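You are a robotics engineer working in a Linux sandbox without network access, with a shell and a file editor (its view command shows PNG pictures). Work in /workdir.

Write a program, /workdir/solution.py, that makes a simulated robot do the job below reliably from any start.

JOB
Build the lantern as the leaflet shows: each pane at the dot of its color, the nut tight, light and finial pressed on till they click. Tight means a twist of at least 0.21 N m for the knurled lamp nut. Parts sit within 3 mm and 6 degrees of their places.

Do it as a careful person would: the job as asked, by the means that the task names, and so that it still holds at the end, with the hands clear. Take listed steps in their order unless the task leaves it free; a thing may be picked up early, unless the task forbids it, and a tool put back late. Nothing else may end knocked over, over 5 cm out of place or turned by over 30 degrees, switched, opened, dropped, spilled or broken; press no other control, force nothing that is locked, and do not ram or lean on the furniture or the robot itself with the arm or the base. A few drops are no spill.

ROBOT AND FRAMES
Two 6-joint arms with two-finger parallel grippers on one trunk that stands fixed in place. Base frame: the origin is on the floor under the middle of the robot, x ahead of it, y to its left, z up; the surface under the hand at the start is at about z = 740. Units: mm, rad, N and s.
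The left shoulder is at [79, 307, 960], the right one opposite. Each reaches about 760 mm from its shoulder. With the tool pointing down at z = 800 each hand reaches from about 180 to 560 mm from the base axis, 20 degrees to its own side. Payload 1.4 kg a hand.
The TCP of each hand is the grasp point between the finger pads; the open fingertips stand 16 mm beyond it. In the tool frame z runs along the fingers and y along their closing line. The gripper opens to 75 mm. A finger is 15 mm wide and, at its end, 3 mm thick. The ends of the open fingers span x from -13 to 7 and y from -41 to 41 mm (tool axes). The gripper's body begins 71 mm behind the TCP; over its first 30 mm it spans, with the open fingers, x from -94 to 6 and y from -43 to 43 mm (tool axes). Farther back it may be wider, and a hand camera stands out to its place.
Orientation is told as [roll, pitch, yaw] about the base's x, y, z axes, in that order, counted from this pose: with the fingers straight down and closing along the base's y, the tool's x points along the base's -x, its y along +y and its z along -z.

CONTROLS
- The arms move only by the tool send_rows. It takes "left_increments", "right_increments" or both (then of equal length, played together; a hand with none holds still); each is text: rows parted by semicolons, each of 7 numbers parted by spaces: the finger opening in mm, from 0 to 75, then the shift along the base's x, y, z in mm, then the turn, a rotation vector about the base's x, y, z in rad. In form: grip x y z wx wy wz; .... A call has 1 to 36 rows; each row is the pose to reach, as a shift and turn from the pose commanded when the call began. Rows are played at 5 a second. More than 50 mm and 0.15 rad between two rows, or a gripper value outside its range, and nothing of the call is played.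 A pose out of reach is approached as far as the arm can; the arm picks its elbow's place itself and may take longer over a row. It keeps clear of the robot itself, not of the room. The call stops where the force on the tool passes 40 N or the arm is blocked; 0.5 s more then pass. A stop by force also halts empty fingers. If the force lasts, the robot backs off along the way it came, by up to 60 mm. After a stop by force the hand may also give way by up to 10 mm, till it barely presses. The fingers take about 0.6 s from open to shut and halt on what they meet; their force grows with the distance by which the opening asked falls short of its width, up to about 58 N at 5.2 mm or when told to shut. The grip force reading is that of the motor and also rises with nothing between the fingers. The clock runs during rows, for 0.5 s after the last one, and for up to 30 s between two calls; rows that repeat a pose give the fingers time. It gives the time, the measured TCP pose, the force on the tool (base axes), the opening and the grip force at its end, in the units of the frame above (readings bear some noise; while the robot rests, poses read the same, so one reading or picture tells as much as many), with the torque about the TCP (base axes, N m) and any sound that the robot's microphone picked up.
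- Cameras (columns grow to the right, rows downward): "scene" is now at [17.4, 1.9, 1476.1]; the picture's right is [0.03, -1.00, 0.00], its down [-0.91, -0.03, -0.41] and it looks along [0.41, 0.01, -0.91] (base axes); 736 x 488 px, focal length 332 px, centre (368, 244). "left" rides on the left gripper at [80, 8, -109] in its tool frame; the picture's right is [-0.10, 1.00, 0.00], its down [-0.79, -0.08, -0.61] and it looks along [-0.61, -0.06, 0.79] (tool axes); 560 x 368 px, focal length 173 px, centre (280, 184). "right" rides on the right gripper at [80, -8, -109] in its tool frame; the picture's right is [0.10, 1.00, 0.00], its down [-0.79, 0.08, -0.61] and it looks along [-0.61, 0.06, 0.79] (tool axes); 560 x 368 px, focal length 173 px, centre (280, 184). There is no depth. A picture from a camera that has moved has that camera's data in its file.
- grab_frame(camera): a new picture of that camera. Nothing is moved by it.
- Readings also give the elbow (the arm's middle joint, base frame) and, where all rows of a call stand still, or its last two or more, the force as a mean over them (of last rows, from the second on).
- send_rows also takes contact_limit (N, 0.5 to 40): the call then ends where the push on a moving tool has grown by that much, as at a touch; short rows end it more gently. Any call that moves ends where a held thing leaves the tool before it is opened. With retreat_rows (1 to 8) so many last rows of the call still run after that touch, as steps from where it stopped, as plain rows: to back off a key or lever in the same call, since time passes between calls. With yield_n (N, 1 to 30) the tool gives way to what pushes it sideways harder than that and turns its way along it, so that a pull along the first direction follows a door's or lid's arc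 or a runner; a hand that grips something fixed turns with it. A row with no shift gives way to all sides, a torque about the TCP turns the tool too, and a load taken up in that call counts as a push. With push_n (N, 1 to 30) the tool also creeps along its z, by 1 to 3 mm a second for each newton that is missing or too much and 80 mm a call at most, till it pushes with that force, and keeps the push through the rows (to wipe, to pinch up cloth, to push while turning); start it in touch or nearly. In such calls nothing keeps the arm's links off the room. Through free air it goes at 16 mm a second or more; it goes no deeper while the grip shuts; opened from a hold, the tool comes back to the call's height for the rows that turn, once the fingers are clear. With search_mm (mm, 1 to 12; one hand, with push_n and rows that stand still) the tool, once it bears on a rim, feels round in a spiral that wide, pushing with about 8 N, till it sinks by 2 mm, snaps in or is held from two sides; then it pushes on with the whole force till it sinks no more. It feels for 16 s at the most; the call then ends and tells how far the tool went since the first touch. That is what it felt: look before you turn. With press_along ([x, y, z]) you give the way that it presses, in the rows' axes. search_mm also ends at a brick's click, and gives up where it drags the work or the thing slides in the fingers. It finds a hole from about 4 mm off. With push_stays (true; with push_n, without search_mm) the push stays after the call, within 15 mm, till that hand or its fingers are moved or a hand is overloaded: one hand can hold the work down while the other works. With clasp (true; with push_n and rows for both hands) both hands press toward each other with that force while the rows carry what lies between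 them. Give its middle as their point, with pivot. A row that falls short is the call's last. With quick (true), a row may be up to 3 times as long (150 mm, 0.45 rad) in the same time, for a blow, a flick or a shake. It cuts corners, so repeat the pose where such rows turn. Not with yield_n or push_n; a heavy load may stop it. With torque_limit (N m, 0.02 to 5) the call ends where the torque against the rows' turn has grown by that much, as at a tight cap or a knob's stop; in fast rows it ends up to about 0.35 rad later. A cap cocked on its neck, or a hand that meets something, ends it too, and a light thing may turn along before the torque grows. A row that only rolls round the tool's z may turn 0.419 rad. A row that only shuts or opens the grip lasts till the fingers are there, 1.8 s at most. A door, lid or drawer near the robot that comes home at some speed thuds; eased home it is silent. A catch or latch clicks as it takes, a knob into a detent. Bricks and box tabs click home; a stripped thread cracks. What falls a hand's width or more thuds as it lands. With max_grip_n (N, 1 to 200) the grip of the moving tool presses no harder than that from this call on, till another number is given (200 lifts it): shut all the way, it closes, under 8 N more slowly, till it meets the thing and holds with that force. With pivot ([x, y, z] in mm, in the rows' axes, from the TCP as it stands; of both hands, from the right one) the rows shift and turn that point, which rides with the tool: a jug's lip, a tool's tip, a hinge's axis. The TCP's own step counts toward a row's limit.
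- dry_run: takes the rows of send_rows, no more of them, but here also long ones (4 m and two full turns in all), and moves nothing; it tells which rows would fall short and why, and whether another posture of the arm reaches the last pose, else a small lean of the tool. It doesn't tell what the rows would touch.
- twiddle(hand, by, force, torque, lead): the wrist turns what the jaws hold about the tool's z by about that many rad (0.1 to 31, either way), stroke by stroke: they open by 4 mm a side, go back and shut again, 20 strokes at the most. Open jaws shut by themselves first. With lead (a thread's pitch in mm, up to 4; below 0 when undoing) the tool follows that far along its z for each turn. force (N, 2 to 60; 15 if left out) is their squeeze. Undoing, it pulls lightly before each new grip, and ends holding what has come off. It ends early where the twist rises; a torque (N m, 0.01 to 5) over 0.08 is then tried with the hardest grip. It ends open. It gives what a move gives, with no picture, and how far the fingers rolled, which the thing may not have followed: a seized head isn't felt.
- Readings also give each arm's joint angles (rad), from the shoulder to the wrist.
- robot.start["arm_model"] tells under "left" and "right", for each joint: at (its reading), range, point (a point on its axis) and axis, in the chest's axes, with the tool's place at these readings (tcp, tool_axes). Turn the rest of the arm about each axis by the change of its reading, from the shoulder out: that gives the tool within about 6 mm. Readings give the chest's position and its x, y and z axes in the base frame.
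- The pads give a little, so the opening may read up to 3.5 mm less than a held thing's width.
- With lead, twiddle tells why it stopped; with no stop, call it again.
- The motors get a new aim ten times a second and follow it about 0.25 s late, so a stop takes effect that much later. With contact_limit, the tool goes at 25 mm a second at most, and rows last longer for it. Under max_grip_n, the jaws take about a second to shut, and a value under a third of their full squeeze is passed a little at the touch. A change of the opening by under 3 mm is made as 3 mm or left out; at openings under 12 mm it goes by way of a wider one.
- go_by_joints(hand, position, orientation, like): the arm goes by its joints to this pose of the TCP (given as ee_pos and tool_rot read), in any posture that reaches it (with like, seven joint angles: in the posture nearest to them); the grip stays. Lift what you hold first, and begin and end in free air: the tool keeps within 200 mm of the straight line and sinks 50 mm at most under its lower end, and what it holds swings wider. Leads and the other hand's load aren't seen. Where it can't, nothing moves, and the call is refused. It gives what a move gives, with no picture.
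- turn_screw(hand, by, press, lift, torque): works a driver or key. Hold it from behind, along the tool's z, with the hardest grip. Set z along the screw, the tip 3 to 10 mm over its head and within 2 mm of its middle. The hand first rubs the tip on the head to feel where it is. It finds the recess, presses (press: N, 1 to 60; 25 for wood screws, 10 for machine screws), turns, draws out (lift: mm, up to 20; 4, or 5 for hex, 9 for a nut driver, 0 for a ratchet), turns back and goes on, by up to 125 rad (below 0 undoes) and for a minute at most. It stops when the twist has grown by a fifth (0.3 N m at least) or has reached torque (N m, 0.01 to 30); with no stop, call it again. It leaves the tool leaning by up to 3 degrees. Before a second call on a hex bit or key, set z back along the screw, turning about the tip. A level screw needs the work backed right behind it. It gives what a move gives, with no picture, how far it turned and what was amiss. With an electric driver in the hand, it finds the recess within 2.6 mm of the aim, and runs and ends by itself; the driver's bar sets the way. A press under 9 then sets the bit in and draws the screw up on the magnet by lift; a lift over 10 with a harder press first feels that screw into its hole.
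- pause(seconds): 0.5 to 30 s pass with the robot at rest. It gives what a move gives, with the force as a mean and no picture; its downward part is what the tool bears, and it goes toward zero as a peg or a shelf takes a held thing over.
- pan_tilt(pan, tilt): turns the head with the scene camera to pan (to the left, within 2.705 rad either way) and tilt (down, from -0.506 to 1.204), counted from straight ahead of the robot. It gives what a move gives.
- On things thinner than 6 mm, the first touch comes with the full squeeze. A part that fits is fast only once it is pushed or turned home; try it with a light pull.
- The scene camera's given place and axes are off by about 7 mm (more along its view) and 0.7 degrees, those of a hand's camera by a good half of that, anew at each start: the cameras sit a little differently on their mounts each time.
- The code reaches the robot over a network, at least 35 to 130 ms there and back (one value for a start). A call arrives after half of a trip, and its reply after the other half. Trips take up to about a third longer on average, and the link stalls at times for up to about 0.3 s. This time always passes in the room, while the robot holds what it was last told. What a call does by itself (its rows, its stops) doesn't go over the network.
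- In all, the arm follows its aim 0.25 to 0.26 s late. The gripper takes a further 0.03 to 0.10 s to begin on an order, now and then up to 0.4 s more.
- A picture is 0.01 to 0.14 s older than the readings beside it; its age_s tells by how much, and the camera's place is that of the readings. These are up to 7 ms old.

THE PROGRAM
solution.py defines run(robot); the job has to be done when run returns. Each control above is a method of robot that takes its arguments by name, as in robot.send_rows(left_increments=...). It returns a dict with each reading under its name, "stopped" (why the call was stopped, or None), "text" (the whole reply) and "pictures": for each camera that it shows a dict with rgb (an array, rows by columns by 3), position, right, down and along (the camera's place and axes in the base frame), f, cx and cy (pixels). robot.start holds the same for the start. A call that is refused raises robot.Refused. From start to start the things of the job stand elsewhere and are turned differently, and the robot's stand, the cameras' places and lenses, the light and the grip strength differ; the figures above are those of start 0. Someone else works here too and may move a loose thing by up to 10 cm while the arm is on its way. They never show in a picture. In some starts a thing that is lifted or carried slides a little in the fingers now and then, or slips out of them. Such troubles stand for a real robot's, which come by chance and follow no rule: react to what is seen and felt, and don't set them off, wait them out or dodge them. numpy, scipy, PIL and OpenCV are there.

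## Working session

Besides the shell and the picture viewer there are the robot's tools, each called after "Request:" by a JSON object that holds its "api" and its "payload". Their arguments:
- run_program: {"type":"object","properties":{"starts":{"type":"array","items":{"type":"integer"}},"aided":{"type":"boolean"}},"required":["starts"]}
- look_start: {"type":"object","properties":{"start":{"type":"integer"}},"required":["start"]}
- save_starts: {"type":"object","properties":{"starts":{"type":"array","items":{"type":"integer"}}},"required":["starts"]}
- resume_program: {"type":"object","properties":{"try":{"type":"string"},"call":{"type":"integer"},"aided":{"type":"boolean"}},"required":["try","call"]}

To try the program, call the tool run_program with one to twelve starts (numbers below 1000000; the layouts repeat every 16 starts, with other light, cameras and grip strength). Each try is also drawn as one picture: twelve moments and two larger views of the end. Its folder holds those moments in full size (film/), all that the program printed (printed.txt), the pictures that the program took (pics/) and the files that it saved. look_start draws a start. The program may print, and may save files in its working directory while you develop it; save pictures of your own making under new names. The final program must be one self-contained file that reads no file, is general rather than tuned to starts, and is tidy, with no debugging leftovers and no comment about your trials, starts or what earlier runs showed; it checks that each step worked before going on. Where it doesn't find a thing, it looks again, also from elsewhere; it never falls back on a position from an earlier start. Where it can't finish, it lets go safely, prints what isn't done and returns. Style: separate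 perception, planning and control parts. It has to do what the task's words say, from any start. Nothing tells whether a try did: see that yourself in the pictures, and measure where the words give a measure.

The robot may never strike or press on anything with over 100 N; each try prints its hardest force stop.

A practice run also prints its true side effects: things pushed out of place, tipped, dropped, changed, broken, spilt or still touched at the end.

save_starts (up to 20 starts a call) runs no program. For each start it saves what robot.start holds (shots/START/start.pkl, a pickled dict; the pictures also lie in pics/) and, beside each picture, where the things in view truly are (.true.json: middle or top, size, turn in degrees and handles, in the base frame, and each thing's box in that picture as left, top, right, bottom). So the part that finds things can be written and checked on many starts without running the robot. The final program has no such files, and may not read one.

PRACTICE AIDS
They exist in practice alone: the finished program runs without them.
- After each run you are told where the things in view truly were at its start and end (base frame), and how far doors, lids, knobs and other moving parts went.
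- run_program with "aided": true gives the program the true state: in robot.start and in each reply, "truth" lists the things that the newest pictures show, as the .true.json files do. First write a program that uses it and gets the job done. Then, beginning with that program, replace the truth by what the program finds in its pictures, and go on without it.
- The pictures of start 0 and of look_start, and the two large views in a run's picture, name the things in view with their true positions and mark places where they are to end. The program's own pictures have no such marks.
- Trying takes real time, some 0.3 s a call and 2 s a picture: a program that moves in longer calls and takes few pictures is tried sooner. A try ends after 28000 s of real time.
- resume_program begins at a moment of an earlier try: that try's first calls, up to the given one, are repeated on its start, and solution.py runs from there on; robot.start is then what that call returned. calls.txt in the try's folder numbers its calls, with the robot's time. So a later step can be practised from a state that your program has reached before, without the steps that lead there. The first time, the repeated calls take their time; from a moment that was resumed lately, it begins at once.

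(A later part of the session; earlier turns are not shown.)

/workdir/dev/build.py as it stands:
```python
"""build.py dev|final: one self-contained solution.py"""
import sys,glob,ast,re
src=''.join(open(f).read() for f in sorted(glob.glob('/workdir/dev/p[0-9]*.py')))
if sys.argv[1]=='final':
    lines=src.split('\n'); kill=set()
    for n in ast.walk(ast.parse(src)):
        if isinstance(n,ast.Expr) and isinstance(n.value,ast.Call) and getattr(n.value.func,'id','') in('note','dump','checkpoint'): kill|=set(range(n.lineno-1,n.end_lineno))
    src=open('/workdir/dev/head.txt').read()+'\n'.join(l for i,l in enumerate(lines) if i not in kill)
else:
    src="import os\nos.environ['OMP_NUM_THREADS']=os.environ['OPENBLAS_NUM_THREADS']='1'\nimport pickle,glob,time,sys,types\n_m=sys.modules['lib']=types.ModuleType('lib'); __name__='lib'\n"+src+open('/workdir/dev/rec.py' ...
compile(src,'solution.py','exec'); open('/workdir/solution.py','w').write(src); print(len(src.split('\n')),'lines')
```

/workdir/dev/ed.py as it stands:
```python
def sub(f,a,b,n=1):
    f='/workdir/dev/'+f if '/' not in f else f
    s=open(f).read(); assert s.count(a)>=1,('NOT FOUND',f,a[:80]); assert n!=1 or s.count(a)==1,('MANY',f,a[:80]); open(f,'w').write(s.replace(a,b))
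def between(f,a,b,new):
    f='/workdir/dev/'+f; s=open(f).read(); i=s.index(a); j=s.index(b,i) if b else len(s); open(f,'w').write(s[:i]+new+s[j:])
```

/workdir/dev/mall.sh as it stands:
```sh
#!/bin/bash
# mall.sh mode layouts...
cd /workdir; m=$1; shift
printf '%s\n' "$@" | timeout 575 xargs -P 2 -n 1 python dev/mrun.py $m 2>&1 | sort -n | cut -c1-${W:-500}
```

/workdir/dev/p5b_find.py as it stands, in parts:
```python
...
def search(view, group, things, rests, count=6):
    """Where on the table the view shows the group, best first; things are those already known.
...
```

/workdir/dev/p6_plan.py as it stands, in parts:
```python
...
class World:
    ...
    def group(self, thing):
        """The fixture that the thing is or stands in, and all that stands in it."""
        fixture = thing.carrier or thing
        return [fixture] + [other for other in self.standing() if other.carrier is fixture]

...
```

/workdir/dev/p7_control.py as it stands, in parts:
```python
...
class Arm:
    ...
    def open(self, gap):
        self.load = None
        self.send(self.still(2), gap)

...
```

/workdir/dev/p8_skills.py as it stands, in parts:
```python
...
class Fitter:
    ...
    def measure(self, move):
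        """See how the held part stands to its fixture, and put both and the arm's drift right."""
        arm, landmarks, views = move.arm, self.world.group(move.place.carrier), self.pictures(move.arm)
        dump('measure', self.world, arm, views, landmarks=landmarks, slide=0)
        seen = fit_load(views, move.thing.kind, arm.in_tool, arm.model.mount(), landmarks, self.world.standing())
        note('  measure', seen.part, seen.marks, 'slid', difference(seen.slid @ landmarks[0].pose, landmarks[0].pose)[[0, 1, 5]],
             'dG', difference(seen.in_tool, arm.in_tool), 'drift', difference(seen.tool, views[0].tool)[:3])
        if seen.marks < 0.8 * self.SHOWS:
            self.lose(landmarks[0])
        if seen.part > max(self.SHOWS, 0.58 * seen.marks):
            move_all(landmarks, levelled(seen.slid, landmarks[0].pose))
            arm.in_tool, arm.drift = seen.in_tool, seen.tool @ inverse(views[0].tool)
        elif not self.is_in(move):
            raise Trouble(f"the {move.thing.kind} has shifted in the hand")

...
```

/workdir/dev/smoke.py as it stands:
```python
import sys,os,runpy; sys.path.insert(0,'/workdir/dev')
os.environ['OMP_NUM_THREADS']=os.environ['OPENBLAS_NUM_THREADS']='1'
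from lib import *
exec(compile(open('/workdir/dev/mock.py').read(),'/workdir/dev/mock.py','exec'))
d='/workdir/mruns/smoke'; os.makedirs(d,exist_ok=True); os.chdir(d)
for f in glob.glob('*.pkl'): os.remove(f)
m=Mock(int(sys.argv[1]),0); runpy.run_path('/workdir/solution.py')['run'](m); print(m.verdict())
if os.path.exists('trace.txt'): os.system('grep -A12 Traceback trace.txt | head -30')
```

```bash
cd /workdir; cat dev/mock.py; grep -B6 -A3 TROUBLE mruns/n02_0/trace.txt | cut -c1-200;  grep -B6 -A3 TROUBLE mruns/n06_0/trace.txt | cut -c1-200
```

```text
"""dev: kinematic mock of the robot with a flat-shaded renderer"""
COL={'base':(165,115,80),'roof':(170,120,85),'post rack':(140,110,65),'pane rack':(140,110,65),'light':(196,195,184),'tube':(166,168,160),'post':(150,115,55),
     'cap':(150,120,45),'nut':(140,112,48),'bead':(20,140,150),'finial':(150,120,45),'leaflet':(200,199,188),'stand':(70,70,72),'hand':(38,38,40)}
PANE=[(50,80,200),(50,150,70),(225,130,40),(140,60,190),(200,40,45),(215,190,40)]
def _hull(c): return np.unique(ConvexHull(c).equations.round(5),axis=0),c
def _disc(c,r,z,n=16,phase=0): return _hull(np.vstack([at_height(regular_polygon(r,n,phase,c),z+d) for d in(-.08,.08)]))
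@functools.lru_cache(None)
def _solids(shape,kind):
    out=[(_hull(h),None) for h in shape.hulls]; dark=(60,61,58) if kind in('light','tube') else (30,22,15)
    if kind=='base':
        for k in range(6):
            a=(30+60*k)*DEG; out+=[(_disc(heading(a)*POST_RING,8.25,0,3,a+math.pi),dark),(_disc(heading(60*k*DEG)*DOT_RING,6.4,0),PANE[k])]
    if kind=='roof':
        out+=[(_disc(c,3.8,z),dark) for c in regular_polygon(POST_RING,6) for z in(0,7.5)]+[(_disc((0,0),5.2,z),dark) for z in(0,22)]
    if kind in('light','tube','cap','nut','bead'):
        out+=[(_disc((0,0),{'tube':15.5,'bead':3.1}.get(kind,5.1),z),dark) for z in(0,shape.bounds[1][2])]
    if kind=='finial': out.append((_disc((0,0),3,0),dark))
    return out
SNAP={'light':15,'finial':3}
TABLETOP=Shape().box((100,-560,700),(800,900,740)); ROD=(150,120,60)
def render(cam,f,w,h,items,rng,S=1.5):
    W,H=int(w*S),int(h*S); F=f*S; Z=np.full((H,W),1e6,np.float32); I=np.full((H,W,3),(150,150,140),np.float32)
    X=((np.arange(W)+.5-W/2)/F).astype(np.float32); Y=((np.arange(H)+.5-H/2)/F).astype(np.float32); back=inverse(cam); light=unit((0.35,0.45,0.8))
    for shape,kind,pose,col in items:
        T=back@pose
        for i,((pl,c),c2) in enumerate(_solids(shape,kind)):
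            loc=apply(T,c)
            if loc[:,2].max()<5: continue
            if loc[:,2].min()>3:
                px=loc[:,:2]/loc[:,2:]*F+(W/2,H/2); lo=np.maximum(px.min(0).astype(int)-1,0); hi=np.minimum(px.max(0).astype(int)+2,(W,H))
            elif kind in('table','leaflet','stand'): lo,hi=(0,0),(W,H)
            else: continue
            if hi[0]<=lo[0] or hi[1]<=lo[1]: continue
            n=(pl[:,:3]@T[:3,:3].T); d=pl[:,3]-n@T[:3,3]; n=n.astype(np.float32); x=X[lo[0]:hi[0]][None]; y=Y[lo[1]:hi[1]][:,None]
            if (d<=0).all(): continue
            # inverse depth
            en=np.full((y.size,x.size),1e6,np.float32); lv=np.zeros_like(en); idx=np.zeros(en.shape,np.int8)
            for k in range(len(d)):
                q=(n[k,0]*x+n[k,2])+n[k,1]*y; q*=np.float32(-1/(d[k] or 1e-6))
                if d[k]>0: m=q<en; np.minimum(en,q,out=en); idx[m]=k
                else: np.maximum(lv,q,out=lv)
            z=Z[lo[1]:hi[1],lo[0]:hi[0]]; m=(en>lv)&(en*z>1)
            nw=pl[:,:3]@pose[:3,:3].T; sh=(0.62+0.38*(nw@light)/0.8*np.where(nw@light>0,1,0.5))
            cc=ROD if kind=='base' and 0<i<3 else c2 or col
            z[m]=1/en[m]; I[lo[1]:hi[1],lo[0]:hi[0]][m]=(sh[:,None]*cc)[idx[m]]
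    I=cv2.GaussianBlur(cv2.resize(I,(w,h),interpolation=cv2.INTER_AREA),(0,0),0.5)
    return (I+rng.normal(0,1.5,I.shape)).clip(0,255).astype(np.uint8)
class Mock:
    class Refused(Exception): pass
    def __init__(s,lay,seed=0,events=None,out=None):
        s.rng=rng=np.random.default_rng(lay+100*seed); st=pickle.load(open(f'/workdir/shots/{lay}/start.pkl','rb')); L=pickle.load(open('/workdir/tmp/layouts.pkl','rb'))[lay]
        s.st=st; s.arms={}; s.clock=0; s.events=events or (lambda m,what,a:None); s.pics=0; s.calls=0; s.cpu=0; s.out=out; s.problems=[]; s.last=time.process_time()
        for n,side in SIDES.items():
            a=type('A',(),{})(); a.name=n; a.side=side; a.model=Calibration(side,st['chest position']); a.model.values=rng.normal(size=24)*Calibration.SPREAD*np.r_[[.8]*18,[.3]*6]
            a.cmd=frame(st[n+'_ee_pos'],Rotation.from_euler('xyz',st[n+'_tool_rot']).as_matrix()@TOOL_DOWN); a.read=a.cmd.copy(); a.angles=a.model.linkage.joints(a.read)[0]
            a.gap=75.; a.load=None; a.in_tool=None; a.force=0; a.torque=0; a.carried=None; a.turn=None; s.arms[n]=a
        s.W=W=World(list(s.arms.values()))
        for kind,P in L.items():
            g=as_delivered(kind); move_all(g,P); W.things+=g; W.places+=[t.place for t in g[1:]]
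        for t,d in zip(W.of_kind('pane'),rng.permutation(6)): t.dot=int(d)
        s.base=W.of_kind('base')[0]; s.steps=leaflet_steps(s.base); W.places+=[p for ps in s.steps for p in ps]; s.nut=0.; s.home={id(t):t.pose.copy() for t in W.things}
        s.head=View(st['pictures']['scene']).told; s.pan,s.tilt=st['head pan, tilt']; s.head0=(s.head,s.pan,s.tilt); s.head_err=np.r_[rng.normal(size=3)*(3,3,6),rng.normal(size=3)*0.007]
        s.heard=False; s.start=s.reply(); s.start['pictures']={c:s.picture(c) for c in('scene','left','right')}
    def say(s,*a):
        s.problems.append(' '.join(map(str,a))); note('MOCK',*a)
    def tool(s,a): return a.model.tool(a.angles)
    def picture(s,c):
        items=[(TABLETOP,'table',np.eye(4),(122,141,127))]+[(t.shape,t.kind,t.pose,PANE[t.dot] if t.kind=='pane' else COL[t.kind]) for t in s.W.things]
        items+=[(Hand.shape(a.side,round(a.gap)),'hand',s.tool(a),COL['hand']) for a in s.arms.values()]
        if c=='scene': told=s.head; true=nudged(told,s.head_err); f,w,h=s.st['pictures']['scene']['f'],736,488
        else:
            a=s.arms[c]; told=a.read@Calibration.MOUNTS[a.side]; true=s.tool(a)@a.model.mount(); f,w,h=173.,560,368
        s.pics+=1; rgb=render(true,f,w,h,items,s.rng)
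        if s.out: cv2.imwrite(f'{s.out}/{s.calls:04d}_{c}.png',rgb[...,::-1])
        return dict(rgb=rgb,position=told[:3,3],right=told[:3,0],down=told[:3,1],along=told[:3,2],f=f,cx=w/2,cy=h/2)
    def enter(s):
        d=time.process_time()-s.last; s.cpu+=d; s.clock+=d+0.1; s.calls+=1; s.events(s,'call',None)
    def reply(s,stopped=None,text=''):
        r={'stopped':stopped,'text':text+('\nheard: snap' if s.heard else ''),'clock':round(s.clock,1),'chest position':s.st['chest position'],'pictures':{}}; s.heard=False
        for n,a in s.arms.items():
            r.update({n+'_ee_pos':a.read[:3,3].round(1).tolist(),n+'_tool_rot':Rotation.from_matrix(a.read[:3,:3]@TOOL_DOWN).as_euler('xyz').round(3).tolist(),
                      n+'_wrist_force':[0,0,3+a.force],n+'_ft_torque':[0,0,a.torque],n+'_finger_gap':a.gap,n+'_grip_force':0})
        s.last=time.process_time(); return r
    def grab_frame(s,camera):
        s.enter(); p=s.picture(camera); r=s.reply(); r['pictures'][camera]=p; return r
    def pause(s,seconds):
        s.enter(); return s.reply()
    def pan_tilt(s,pan,tilt):
        s.enter(); H,p0,t0=s.head0; H=turned_about(H,H[:3,3],UP*-p0); H=turned_about(H,H[:3,3],np.array([0,tilt-t0,0])); s.head=turned_about(H,H[:3,3],UP*pan); s.clock+=1; return s.reply()
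    def place_of(s,t,P,reach=7):
        for p in s.W.places:
            if p.kind==t.kind and s.W.is_free(p):
                o=apply(P,p.tip)-apply(p.pose,p.tip)
                if length(o[:2])<reach and lean_of(P)<0.3: return p,o
        return None,None
    def support(s,a,T,search,force):
        """shift that contact gives the tool"""
        t=a.load; P=T@a.in_tool; p,o=s.place_of(t,P,14); old=apply(t.pose,p.tip)[2]-apply(p.pose,p.tip)[2] if p else 0
        if p is None or o[2]>p.entry and old>p.entry-1:
            low=apply(P,t.shape.corners)[:,2].min(); return UP*max(0,TABLE-low)
        play=99
        for g in p.gates:
            if o[2]<g.height:
                if old>=g.height-.3 and min(play,length(o[:2]))>(4.5 if search else g.tolerance+0.7): return UP*(g.height-o[2])
                play=g.tolerance*1.5 if g is not p.gates[-1] and g.tolerance>1 else .3
        snap=SNAP.get(t.kind,0); floor=0
        if snap and not getattr(t,'snapped',False):
            if o[2]<snap and max((snap-o[2])*2.5,force or 0)>getattr(s,'snap_n',{}).get(t.kind,13): t.snapped=True; s.heard=True
            else: floor=snap
        return np.r_[-o[:2]*max(0,1-play/max(length(o[:2]),1e-6)),max(0,floor-o[2])]
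    def grip(s,a,g):
        T=s.tool(a)
        if a.load or a.turn is not None:
            if g>a.gap+1:
                t,a.load,a.carried,a.turn=a.load,None,None,None
                if t: s.drop(t)
                a.gap=g
            return
        if g<a.gap:
            for t in s.W.standing():
                if t.kind in HANDLING:
                    loc=apply(inverse(T)@t.pose,t.shape.corners); pad=apply(inverse(t.pose)@T,np.array([(x,y,z) for x in(-5,0,5) for y in np.arange(-a.gap/2,a.gap/2,.5) for z in(4,9,14)]))
                    ins=t.shape.clearance(pad)<0
                    if ins.any():
                        y=apply(inverse(T)@t.pose,pad[ins])[:,1]; w=np.ptp(y)+.5
                        if w>g:
                            a.gap=w-1; c=(y.max()+y.min())/2
                            if abs(c)>3: s.say('off-centre grip',t.kind,round(c,1))
                            if t.kind=='nut' and t.place: a.turn=yaw_of(T); return
                            if getattr(t,'snapped',0): s.say('regrip of snapped',t.kind)
                            a.inside=t.place; t.place=None; a.load=t; a.in_tool=shifted(inverse(T)@t.pose,(0,-c,0)); t.pose=T@a.in_tool; a.carried=(t.shape,a.in_tool); a.since=s.calls; return
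        a.gap=g
    def drop(s,t,scatter=0):
        p,o=s.place_of(t,t.pose,3)
        if p and o[2]<p.entry+1:
            n=HANDLING[t.kind].turns; e=wrap(yaw_of(t.pose)-yaw_of(p.pose),2*math.pi/n) if n<24 else 0
            if abs(e)>5*DEG: s.say('turned',t.kind,e/DEG)
            snap=SNAP.get(t.kind,0)
            t.pose=upright(p.pose[:3,3]+UP*(snap if snap and not getattr(t,'snapped',0) else 0),yaw_of(t.pose)-e); t.place=p
        else:
            low=apply(t.pose,t.shape.corners)[:,2].min()
            if low>TABLE+4: s.say('dropped',t.kind,t.pose[:3,3].round())
            if low>TABLE+4 or t.kind in('post','pane','finial') and lean_of(t.pose)<1:
                rest=upright((0,0,0),s.rng.uniform(-3,3))@LOOKS[t.kind][1][0][0]
                for k in range(500):
                    c=np.r_[t.middle[:2]+s.rng.normal(size=2)*(scatter+k),TABLE]; t2=shifted(rest,c-apply(rest,t.shape.middle)*(1,1,0))
                    if s.W.clearance(apply(t2,t.shape.corners),[t]).min()>4: break
                t.pose=t2
            else:
                if lean_of(t.pose)<0.3: t.pose=upright(t.pose[:3,3],yaw_of(t.pose))
                t.pose=shifted(t.pose,UP*(TABLE-apply(t.pose,t.shape.corners)[:,2].min()))
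    def send_rows(s,left_increments=None,right_increments=None,push_n=None,press_along=None,search_mm=None,torque_limit=None,quick=False,max_grip_n=None,contact_limit=None,yield_n=None):
        s.enter(); R={n:np.array([r.split() for r in t.split(';')],float) for n,t in(('left',left_increments),('right',right_increments)) if t}
        k=3 if quick else 1; N=len(list(R.values())[0]); stopped=None; text=''
        for r in R.values():
            d=np.diff(np.vstack([np.zeros(7),r]),axis=0)
            if len(r)!=N or N>36 or np.linalg.norm(d[:,1:4],axis=1).max()>50*k or np.linalg.norm(d[:,4:],axis=1).max()>.15*k or r[:,0].min()<0 or r[:,0].max()>75:
                s.say('refused',np.linalg.norm(d[:,1:4],axis=1).max(),np.linalg.norm(d[:,4:],axis=1).max()); raise s.Refused('rows')
        C={n:s.arms[n].cmd.copy() for n in R}; creep=0; worst={}; noise={n:np.r_[s.rng.normal(size=3)*.3,0,0,0]*(np.abs(R[n][:,1:]).max()>1e-3) for n in R}
        for i in range(N):
            s.clock+=.2
            for n,r in R.items():
                a=s.arms[n]
                if abs(r[i,0]-a.gap)>1:
                    if i==0 and np.abs(r[0,1:]).max()<1e-3: s.clock+=.6
                    s.grip(a,r[i,0])
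                if push_n and a.turn is None: creep+=3.2*(1+1.5*(i==N-1))
                a.cmd=nudged(C[n],r[i,1:]+np.r_[np.array(press_along or (0,0,0))*creep,0,0,0]); read=nudged(a.cmd,noise[n]); ang,m=a.model.linkage.joints(read)
                if m<-0.03: s.say('out of reach',n,m.round(2)); text='out of reach'; continue
                T=a.model.tool(ang); a.force=0; a.torque=0
                if a.load:
                    sh=s.support(a,T,search_mm,push_n)
                    if length(sh)>0:
                        read=shifted(read,sh); ang=a.model.linkage.joints(read)[0]; T=a.model.tool(ang); a.force=sh[2]*2.5
                        if push_n and sh[2]>0: a.cmd=read.copy(); creep-=sh[2]; a.force=push_n
                        if contact_limit and a.force>contact_limit: a.cmd=read.copy(); stopped='contact'; a.force=0
                        if a.force>40: s.say('force',a.force); stopped='force'
                    a.load.pose=T@a.in_tool
                a.read,a.angles=read,ang
                if a.turn is not None:
                    nut=s.W.of_kind('nut')[0]; d=wrap(a.turn-yaw_of(T)); a.turn=yaw_of(T); s.nut+=d; full=2*math.pi*(THREAD_START-NUT_SEAT)
                    nut.pose=shifted(nut.place.pose,-UP*min(s.nut,full)/2/math.pi); a.torque=max(0,s.nut-full)/DEG*0.004; s.tq=a.torque
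                    if torque_limit and a.torque>torque_limit: stopped='torque'
                s.events(s,'row',a)
            for n in R:
                a=s.arms[n]; ig=[a.load] if a.load else [t for t in s.W.standing() if a.turn is not None and t.kind=='nut']
                rm=s.W.room(a,a.angles,a.gap,ignore=ig,others=World.NOBODY)[0]
                if a.load and not s.place_of(a.load,a.load.pose,12)[0]:
                    pts=apply(a.load.pose,a.load.shape.corners); rm=min(rm,s.W.clearance(pts).min())
                o=s.W.other(a); rm2=distances_between(arm_balls(a,a.angles,a.gap,a.carried),arm_balls(o,o.angles,o.gap,o.carried)).min()+25
                if min(rm,rm2)<worst.get(n,(0,))[0]: worst[n]=(round(min(rm,rm2),1),'arms' if rm2<rm else 'thing',i,s.tool(a)[:3,3].round())
            if stopped: break
        for n,w in worst.items():
            if w[0]<-1: s.say('collision',n,*w)
        s.clock+=.5; return s.reply(stopped,text)
    def verdict(s):
        bad=[p.kind for ps in s.steps for p in ps if not any(t.place is p and t.dot==p.dot and (getattr(t,'snapped',0) or t.kind not in SNAP) for t in s.W.things)]
        return 'missing %s tq %.2f clock %.0f cpu %.0f calls %d pics %d problems %d %s'%(bad,getattr(s,'tq',0),s.clock,s.cpu,s.calls,s.pics,len(s.problems),s.problems[:6])
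[134]   own 0.63 [109] [ 0.16 -0.04  0.03 -0.   -0.    0.  ]
[136] aim post 0.61 [480] [-0.03 -0.06 -0.03 -0.   -0.    0.  ]
[136]   own 0.59 [108] [ 0.1   0.09 -0.01  0.   -0.   -0.  ]
[138] shut [0.35 0.08 0.31] F [0.  0.  3.9] T [0 0 0] gap 18.0/0 
[139]   go [('right', 2, 15), ('left', 3, 27)]
[142]   measure 0.43 0.75 slid [ 0.04  0.2  -0.  ] dG [ 0.09  0.22 -0.03  0.    0.    0.  ] drift [-0.   -0.15 -0.12]
[142] TROUBLE the post has shifted in the hand
[143]   go [('left', 2, 25), ('right', 3, 27)]
[146]   measure 0.56 0.61 slid [0.12 0.11 0.  ] dG [ 0.14  0.27 -0.2   0.    0.   -0.  ] drift [-0.02  0.06 -0.16]
[146] align 17 [ 0.18  0.98 17.72] [ 0.03  0.04 -0.03]
[95]   own 0.64 [111] [ 0.13  0.07  0.02  0.   -0.   -0.  ]
[97] aim post 0.65 [648] [-0.02  0.12  0.07  0.    0.   -0.  ]
[97]   own 0.64 [109] [ 0.03 -0.07 -0.02 -0.   -0.   -0.  ]
[99] shut [-0.56  0.14  0.27] F [0.  0.  3.3] T [0 0 0] gap 18.0/0 
[100]   go [('right', 2, 12), ('left', 3, 21)]
[103]   measure 0.45 0.88 slid [ 0.03 -0.17 -0.  ] dG [ 0.32 -0.09  0.04 -0.    0.01 -0.  ] drift [-0.04 -0.   -0.09]
[103] TROUBLE the post has shifted in the hand
[104]   go [('left', 3, 20), ('right', 2, 16)]
[107]   measure 0.59 0.61 slid [-0.04 -0.39  0.  ] dG [ 0.32 -0.05 -0.12 -0.    0.   -0.  ] drift [ 0.05 -0.09 -0.57]
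[107] align 17 [-1.05  0.03 17.37] [-0.02  0.15  0.28]
--
[118]   own 0.64 [123] [-0.05  0.    0.03  0.    0.    0.  ]
[120] aim post 0.63 [542] [-0.12  0.11  0.05  0.   -0.   -0.  ]
[120]   own 0.63 [122] [ 0.1   0.14  0.02  0.   -0.    0.01]
[122] shut [-0.1  -0.12 -0.31] F [0 0 3] T [0 0 0] gap 18.0/0 
[123]   go [('right', 1, 17), ('left', 2, 19)]
[126]   measure 0.49 0.87 slid [ 0.26  0.18 -0.  ] dG [ 0.1  -0.02  0.18  0.    0.01  0.01] drift [-0.16 -0.2  -0.1 ]
[126] TROUBLE the post has shifted in the hand
[127]   go [('left', 2, 16), ('right', 2, 15)]
[130]   measure 0.59 0.61 slid [-0.02 -0.46  0.  ] dG [ 0.13  0.01 -0.01  0.    0.    0.  ] drift [ 0.08 -0.17 -0.54]
[130] align 17 [ 0.03  0.51 17.97] [-0.22  0.26 -0.11]
```

```bash
cd /workdir; python - <<'E'
import glob,re,numpy as np,collections
D=collections.defaultdict(list)
for f in sorted(glob.glob('runs/03[67]_start*/trace.txt')):
    kind=None
    for l in open(f):
        m=re.search(r'MOVE \w+ (\w+)',l)
        if m: kind=m.group(1)
        m=re.search(r'measure ([\d.]+) ([\d.]+)',l)
        if m: D[kind].append((float(m.group(1)),float(m.group(2)),f[5:17]))
for k,v in D.items():
    a=np.array([x[:2] for x in v]); r=a[:,0]/a[:,1]
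    print(k,len(a),'part',np.percentile(a[:,0],[0,1,5,50]).round(2),'marks',np.percentile(a[:,1],[0,5,50,95,100]).round(2),'ratio',np.percentile(r,[0,1,5,50]).round(2),'rej',(a[:,0]<=np.maximum(.3,.58*a[:,1])).sum(),'rej cap',(a[:,0]<=np.clip(.58*a[:,1],.3,.42)).sum())
    print('   ',[x for x in v if x[0]<=max(.3,.58*x[1])][:14])
E
grep MOCK mruns/n06_0/trace.txt mruns/n10_0/trace.txt mruns/n00_0/trace.txt; grep -B4 "MOCK coll" mruns/n06_0/trace.txt | cut -c1-150
```

```text
None 50 part [0.59 0.59 0.6  0.64] marks [0.5  0.51 0.58 0.6  0.6 ] ratio [1.   1.01 1.02 1.09] rej 0 rej cap 0
    []
light 58 part [0.43 0.43 0.45 0.55] marks [0.36 0.49 0.66 0.72 0.77] ratio [0.66 0.67 0.7  0.86] rej 0 rej cap 0
    []
tube 49 part [0.32 0.32 0.45 0.6 ] marks [0.26 0.46 0.63 0.75 0.81] ratio [0.62 0.62 0.71 0.97] rej 0 rej cap 0
    []
post 172 part [0.22 0.33 0.41 0.57] marks [0.45 0.5  0.59 0.68 0.73] ratio [0.35 0.5  0.61 0.95] rej 8 rej cap 8
    [(0.22, 0.63, '037_start45/'), (0.36, 0.68, '037_start45/'), (0.36, 0.68, '037_start45/'), (0.37, 0.66, '037_start45/'), (0.34, 0.67, '037_start45/'), (0.33, 0.64, '037_start45/'), (0.33, 0.64, '037_start45/'), (0.32, 0.66, '037_start45/')]
pane 253 part [0.3  0.33 0.54 0.64] marks [0.39 0.48 0.57 0.63 0.67] ratio [0.62 0.7  0.95 1.13] rej 1 rej cap 1
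    [(0.3, 0.48, '037_start52/')]
roof 50 part [0.28 0.38 0.52 0.68] marks [0.36 0.41 0.51 0.61 0.62] ratio [0.57 0.74 1.01 1.34] rej 1 rej cap 1
    [(0.28, 0.49, '037_start53/')]
cap 45 part [0.44 0.45 0.49 0.57] marks [0.5  0.52 0.58 0.66 0.69] ratio [0.71 0.74 0.81 1.  ] rej 0 rej cap 0
    []
nut 47 part [0.3  0.3  0.37 0.54] marks [0.53 0.53 0.62 0.66 0.71] ratio [0.49 0.5  0.61 0.89] rej 2 rej cap 2
    [(0.3, 0.61, '037_start46/'), (0.31, 0.6, '037_start46/')]
bead 35 part [0.44 0.45 0.47 0.51] marks [0.52 0.53 0.6  0.65 0.66] ratio [0.76 0.76 0.77 0.91] rej 0 rej cap 0
    []
finial 40 part [0.29 0.29 0.38 0.58] marks [0.36 0.39 0.52 0.62 0.63] ratio [0.59 0.6  0.61 1.13] rej 2 rej cap 2
    [(0.3, 0.49, '037_start52/'), (0.29, 0.49, '037_start52/')]
mruns/n06_0/trace.txt:[416] MOCK collision left -1.2 thing 0 [419.  12. 883.]
mruns/n06_0/trace.txt:[424] MOCK collision right -1.3 thing 7 [253. -19. 756.]
mruns/n06_0/trace.txt:[425] MOCK collision right -1.1 thing 0 [253. -19. 756.]
mruns/n06_0/trace.txt:[438] MOCK collision right -1.4 thing 6 [417.   6. 898.]
mruns/n10_0/trace.txt:[364] MOCK collision right -2.1 thing 5 [ 192. -348.  756.]
mruns/n10_0/trace.txt:[365] MOCK collision right -1.9 thing 1 [ 192. -348.  756.]
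mruns/n10_0/trace.txt:[379] MOCK collision right -1.9 thing 8 [359. -93. 898.]
mruns/n00_0/trace.txt:[380] MOCK collision left -1.1 thing 7 [367.   7. 898.]
[413] align 8 [ 0.28 -0.13  0.56] [-0.08  0.08 -0.04]
[414] sank 4 [ 0.16 -0.19  3.94] F [0. 0. 3.] T [0 0 0] gap 42.5/0 
[415] sank -2 [ 0.22 -0.17  0.13] F [0.  0.  7.4] T [0 0 0] gap 42.5/0 
[415] at [ 0.22 -0.17  0.13]
[416] MOCK collision left -1.2 thing 0 [419.  12. 883.]
--
[419] MOVE carry cap right 0.84 tilt 20.0 from [242.84  -8.2  740.  ] to [408.18  16.23 882.  ]  clock 734.6
[419]   go [('left', 1, 18), ('right', 2, 22)]
[421] aim cap 0.75 [108] [-0.34  0.77 -1.52 -0.    0.    0.  ]
[423] aim cap 0.77 [105] [ 0.12  0.27 -0.08 -0.   -0.   -0.  ]
[424] MOCK collision right -1.3 thing 7 [253. -19. 756.]
[425] MOCK collision right -1.1 thing 0 [253. -19. 756.]
--
[436]   measure 0.71 0.68 slid [-0.01 -0.07  0.  ] dG [-0.19  0.05  0.1   0.   -0.01 -0.  ] drift [-0.05 -0.49 -0.03]
[436] at [ 0.3  -0.57 25.3 ]
[436] align 21 [ 0.3  -0.57  0.8 ] [ 0.08 -0.16 -0.03]
[437] sank 17 [-0.21  0.26 16.8 ] F [0. 0. 3.] T [0 0 0] gap 38.0/0 
[438] MOCK collision right -1.4 thing 6 [417.   6. 898.]
```

```bash
cd /workdir; PYTHONPATH=dev python - <<'E'
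from ed import *
sub('p8_skills.py',"if seen.part > max(self.SHOWS, 0.58 * seen.marks):","if seen.part > np.clip(0.58 * seen.marks, self.SHOWS, 0.41):")
E
grep -n "0.41" dev/p8_skills.py; python dev/build.py dev exp3.py; dev/mall.sh n 11 12 13 14 15 & python dev/smoke.py 0; wait
```

```text
378:        if seen.part > np.clip(0.58 * seen.marks, self.SHOWS, 0.41):
2756 lines
done: light
done: tube
done: post
done: pane
done: roof
done: cap
done: nut
done: bead
done: finial
the lantern is built
missing [] tq 0.31 clock 927 cpu 75 calls 499 pics 210 problems 1 ['collision left -1.1 thing 7 [367.   7. 898.]']
11 missing [] tq 0.31 clock 971 cpu 75 calls 526 pics 221 problems 2 ['collision right -1.2 thing 5 [ 640. -119.  755.]', 'collision right -1.2 thing 7 [460. 110. 897.]'] wall 154 ['the lantern is built']
12 missing [] tq 0.31 clock 963 cpu 70 calls 513 pics 212 problems 0 [] wall 128 ['the lantern is built']
13 missing [] tq 0.31 clock 894 cpu 67 calls 481 pics 204 problems 3 ['collision right -1.4 thing 5 [318. -60. 756.]', 'collision right -1.4 thing 0 [319. -60. 756.]', 'collision right -1.4 thing 7 [364. 100. 898.]'] wall 97 ['the lantern is built']
14 missing [] tq 0.31 clock 959 cpu 70 calls 512 pics 209 problems 4 ['collision left -1.2 thing 0 [411.  60. 883.]', 'collision right -1.4 thing 7 [ 316. -370.  756.]', 'collision right -1.4 thing 0 [ 316. -369.  756.]', 'collision right -1.5 thing 8 [412.  55. 898.]'] wall 94 ['the lantern is built']
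15 missing [] tq 0.30 clock 908 cpu 71 calls 484 pics 203 problems 0 [] wall 94 ['the lantern is built']
```

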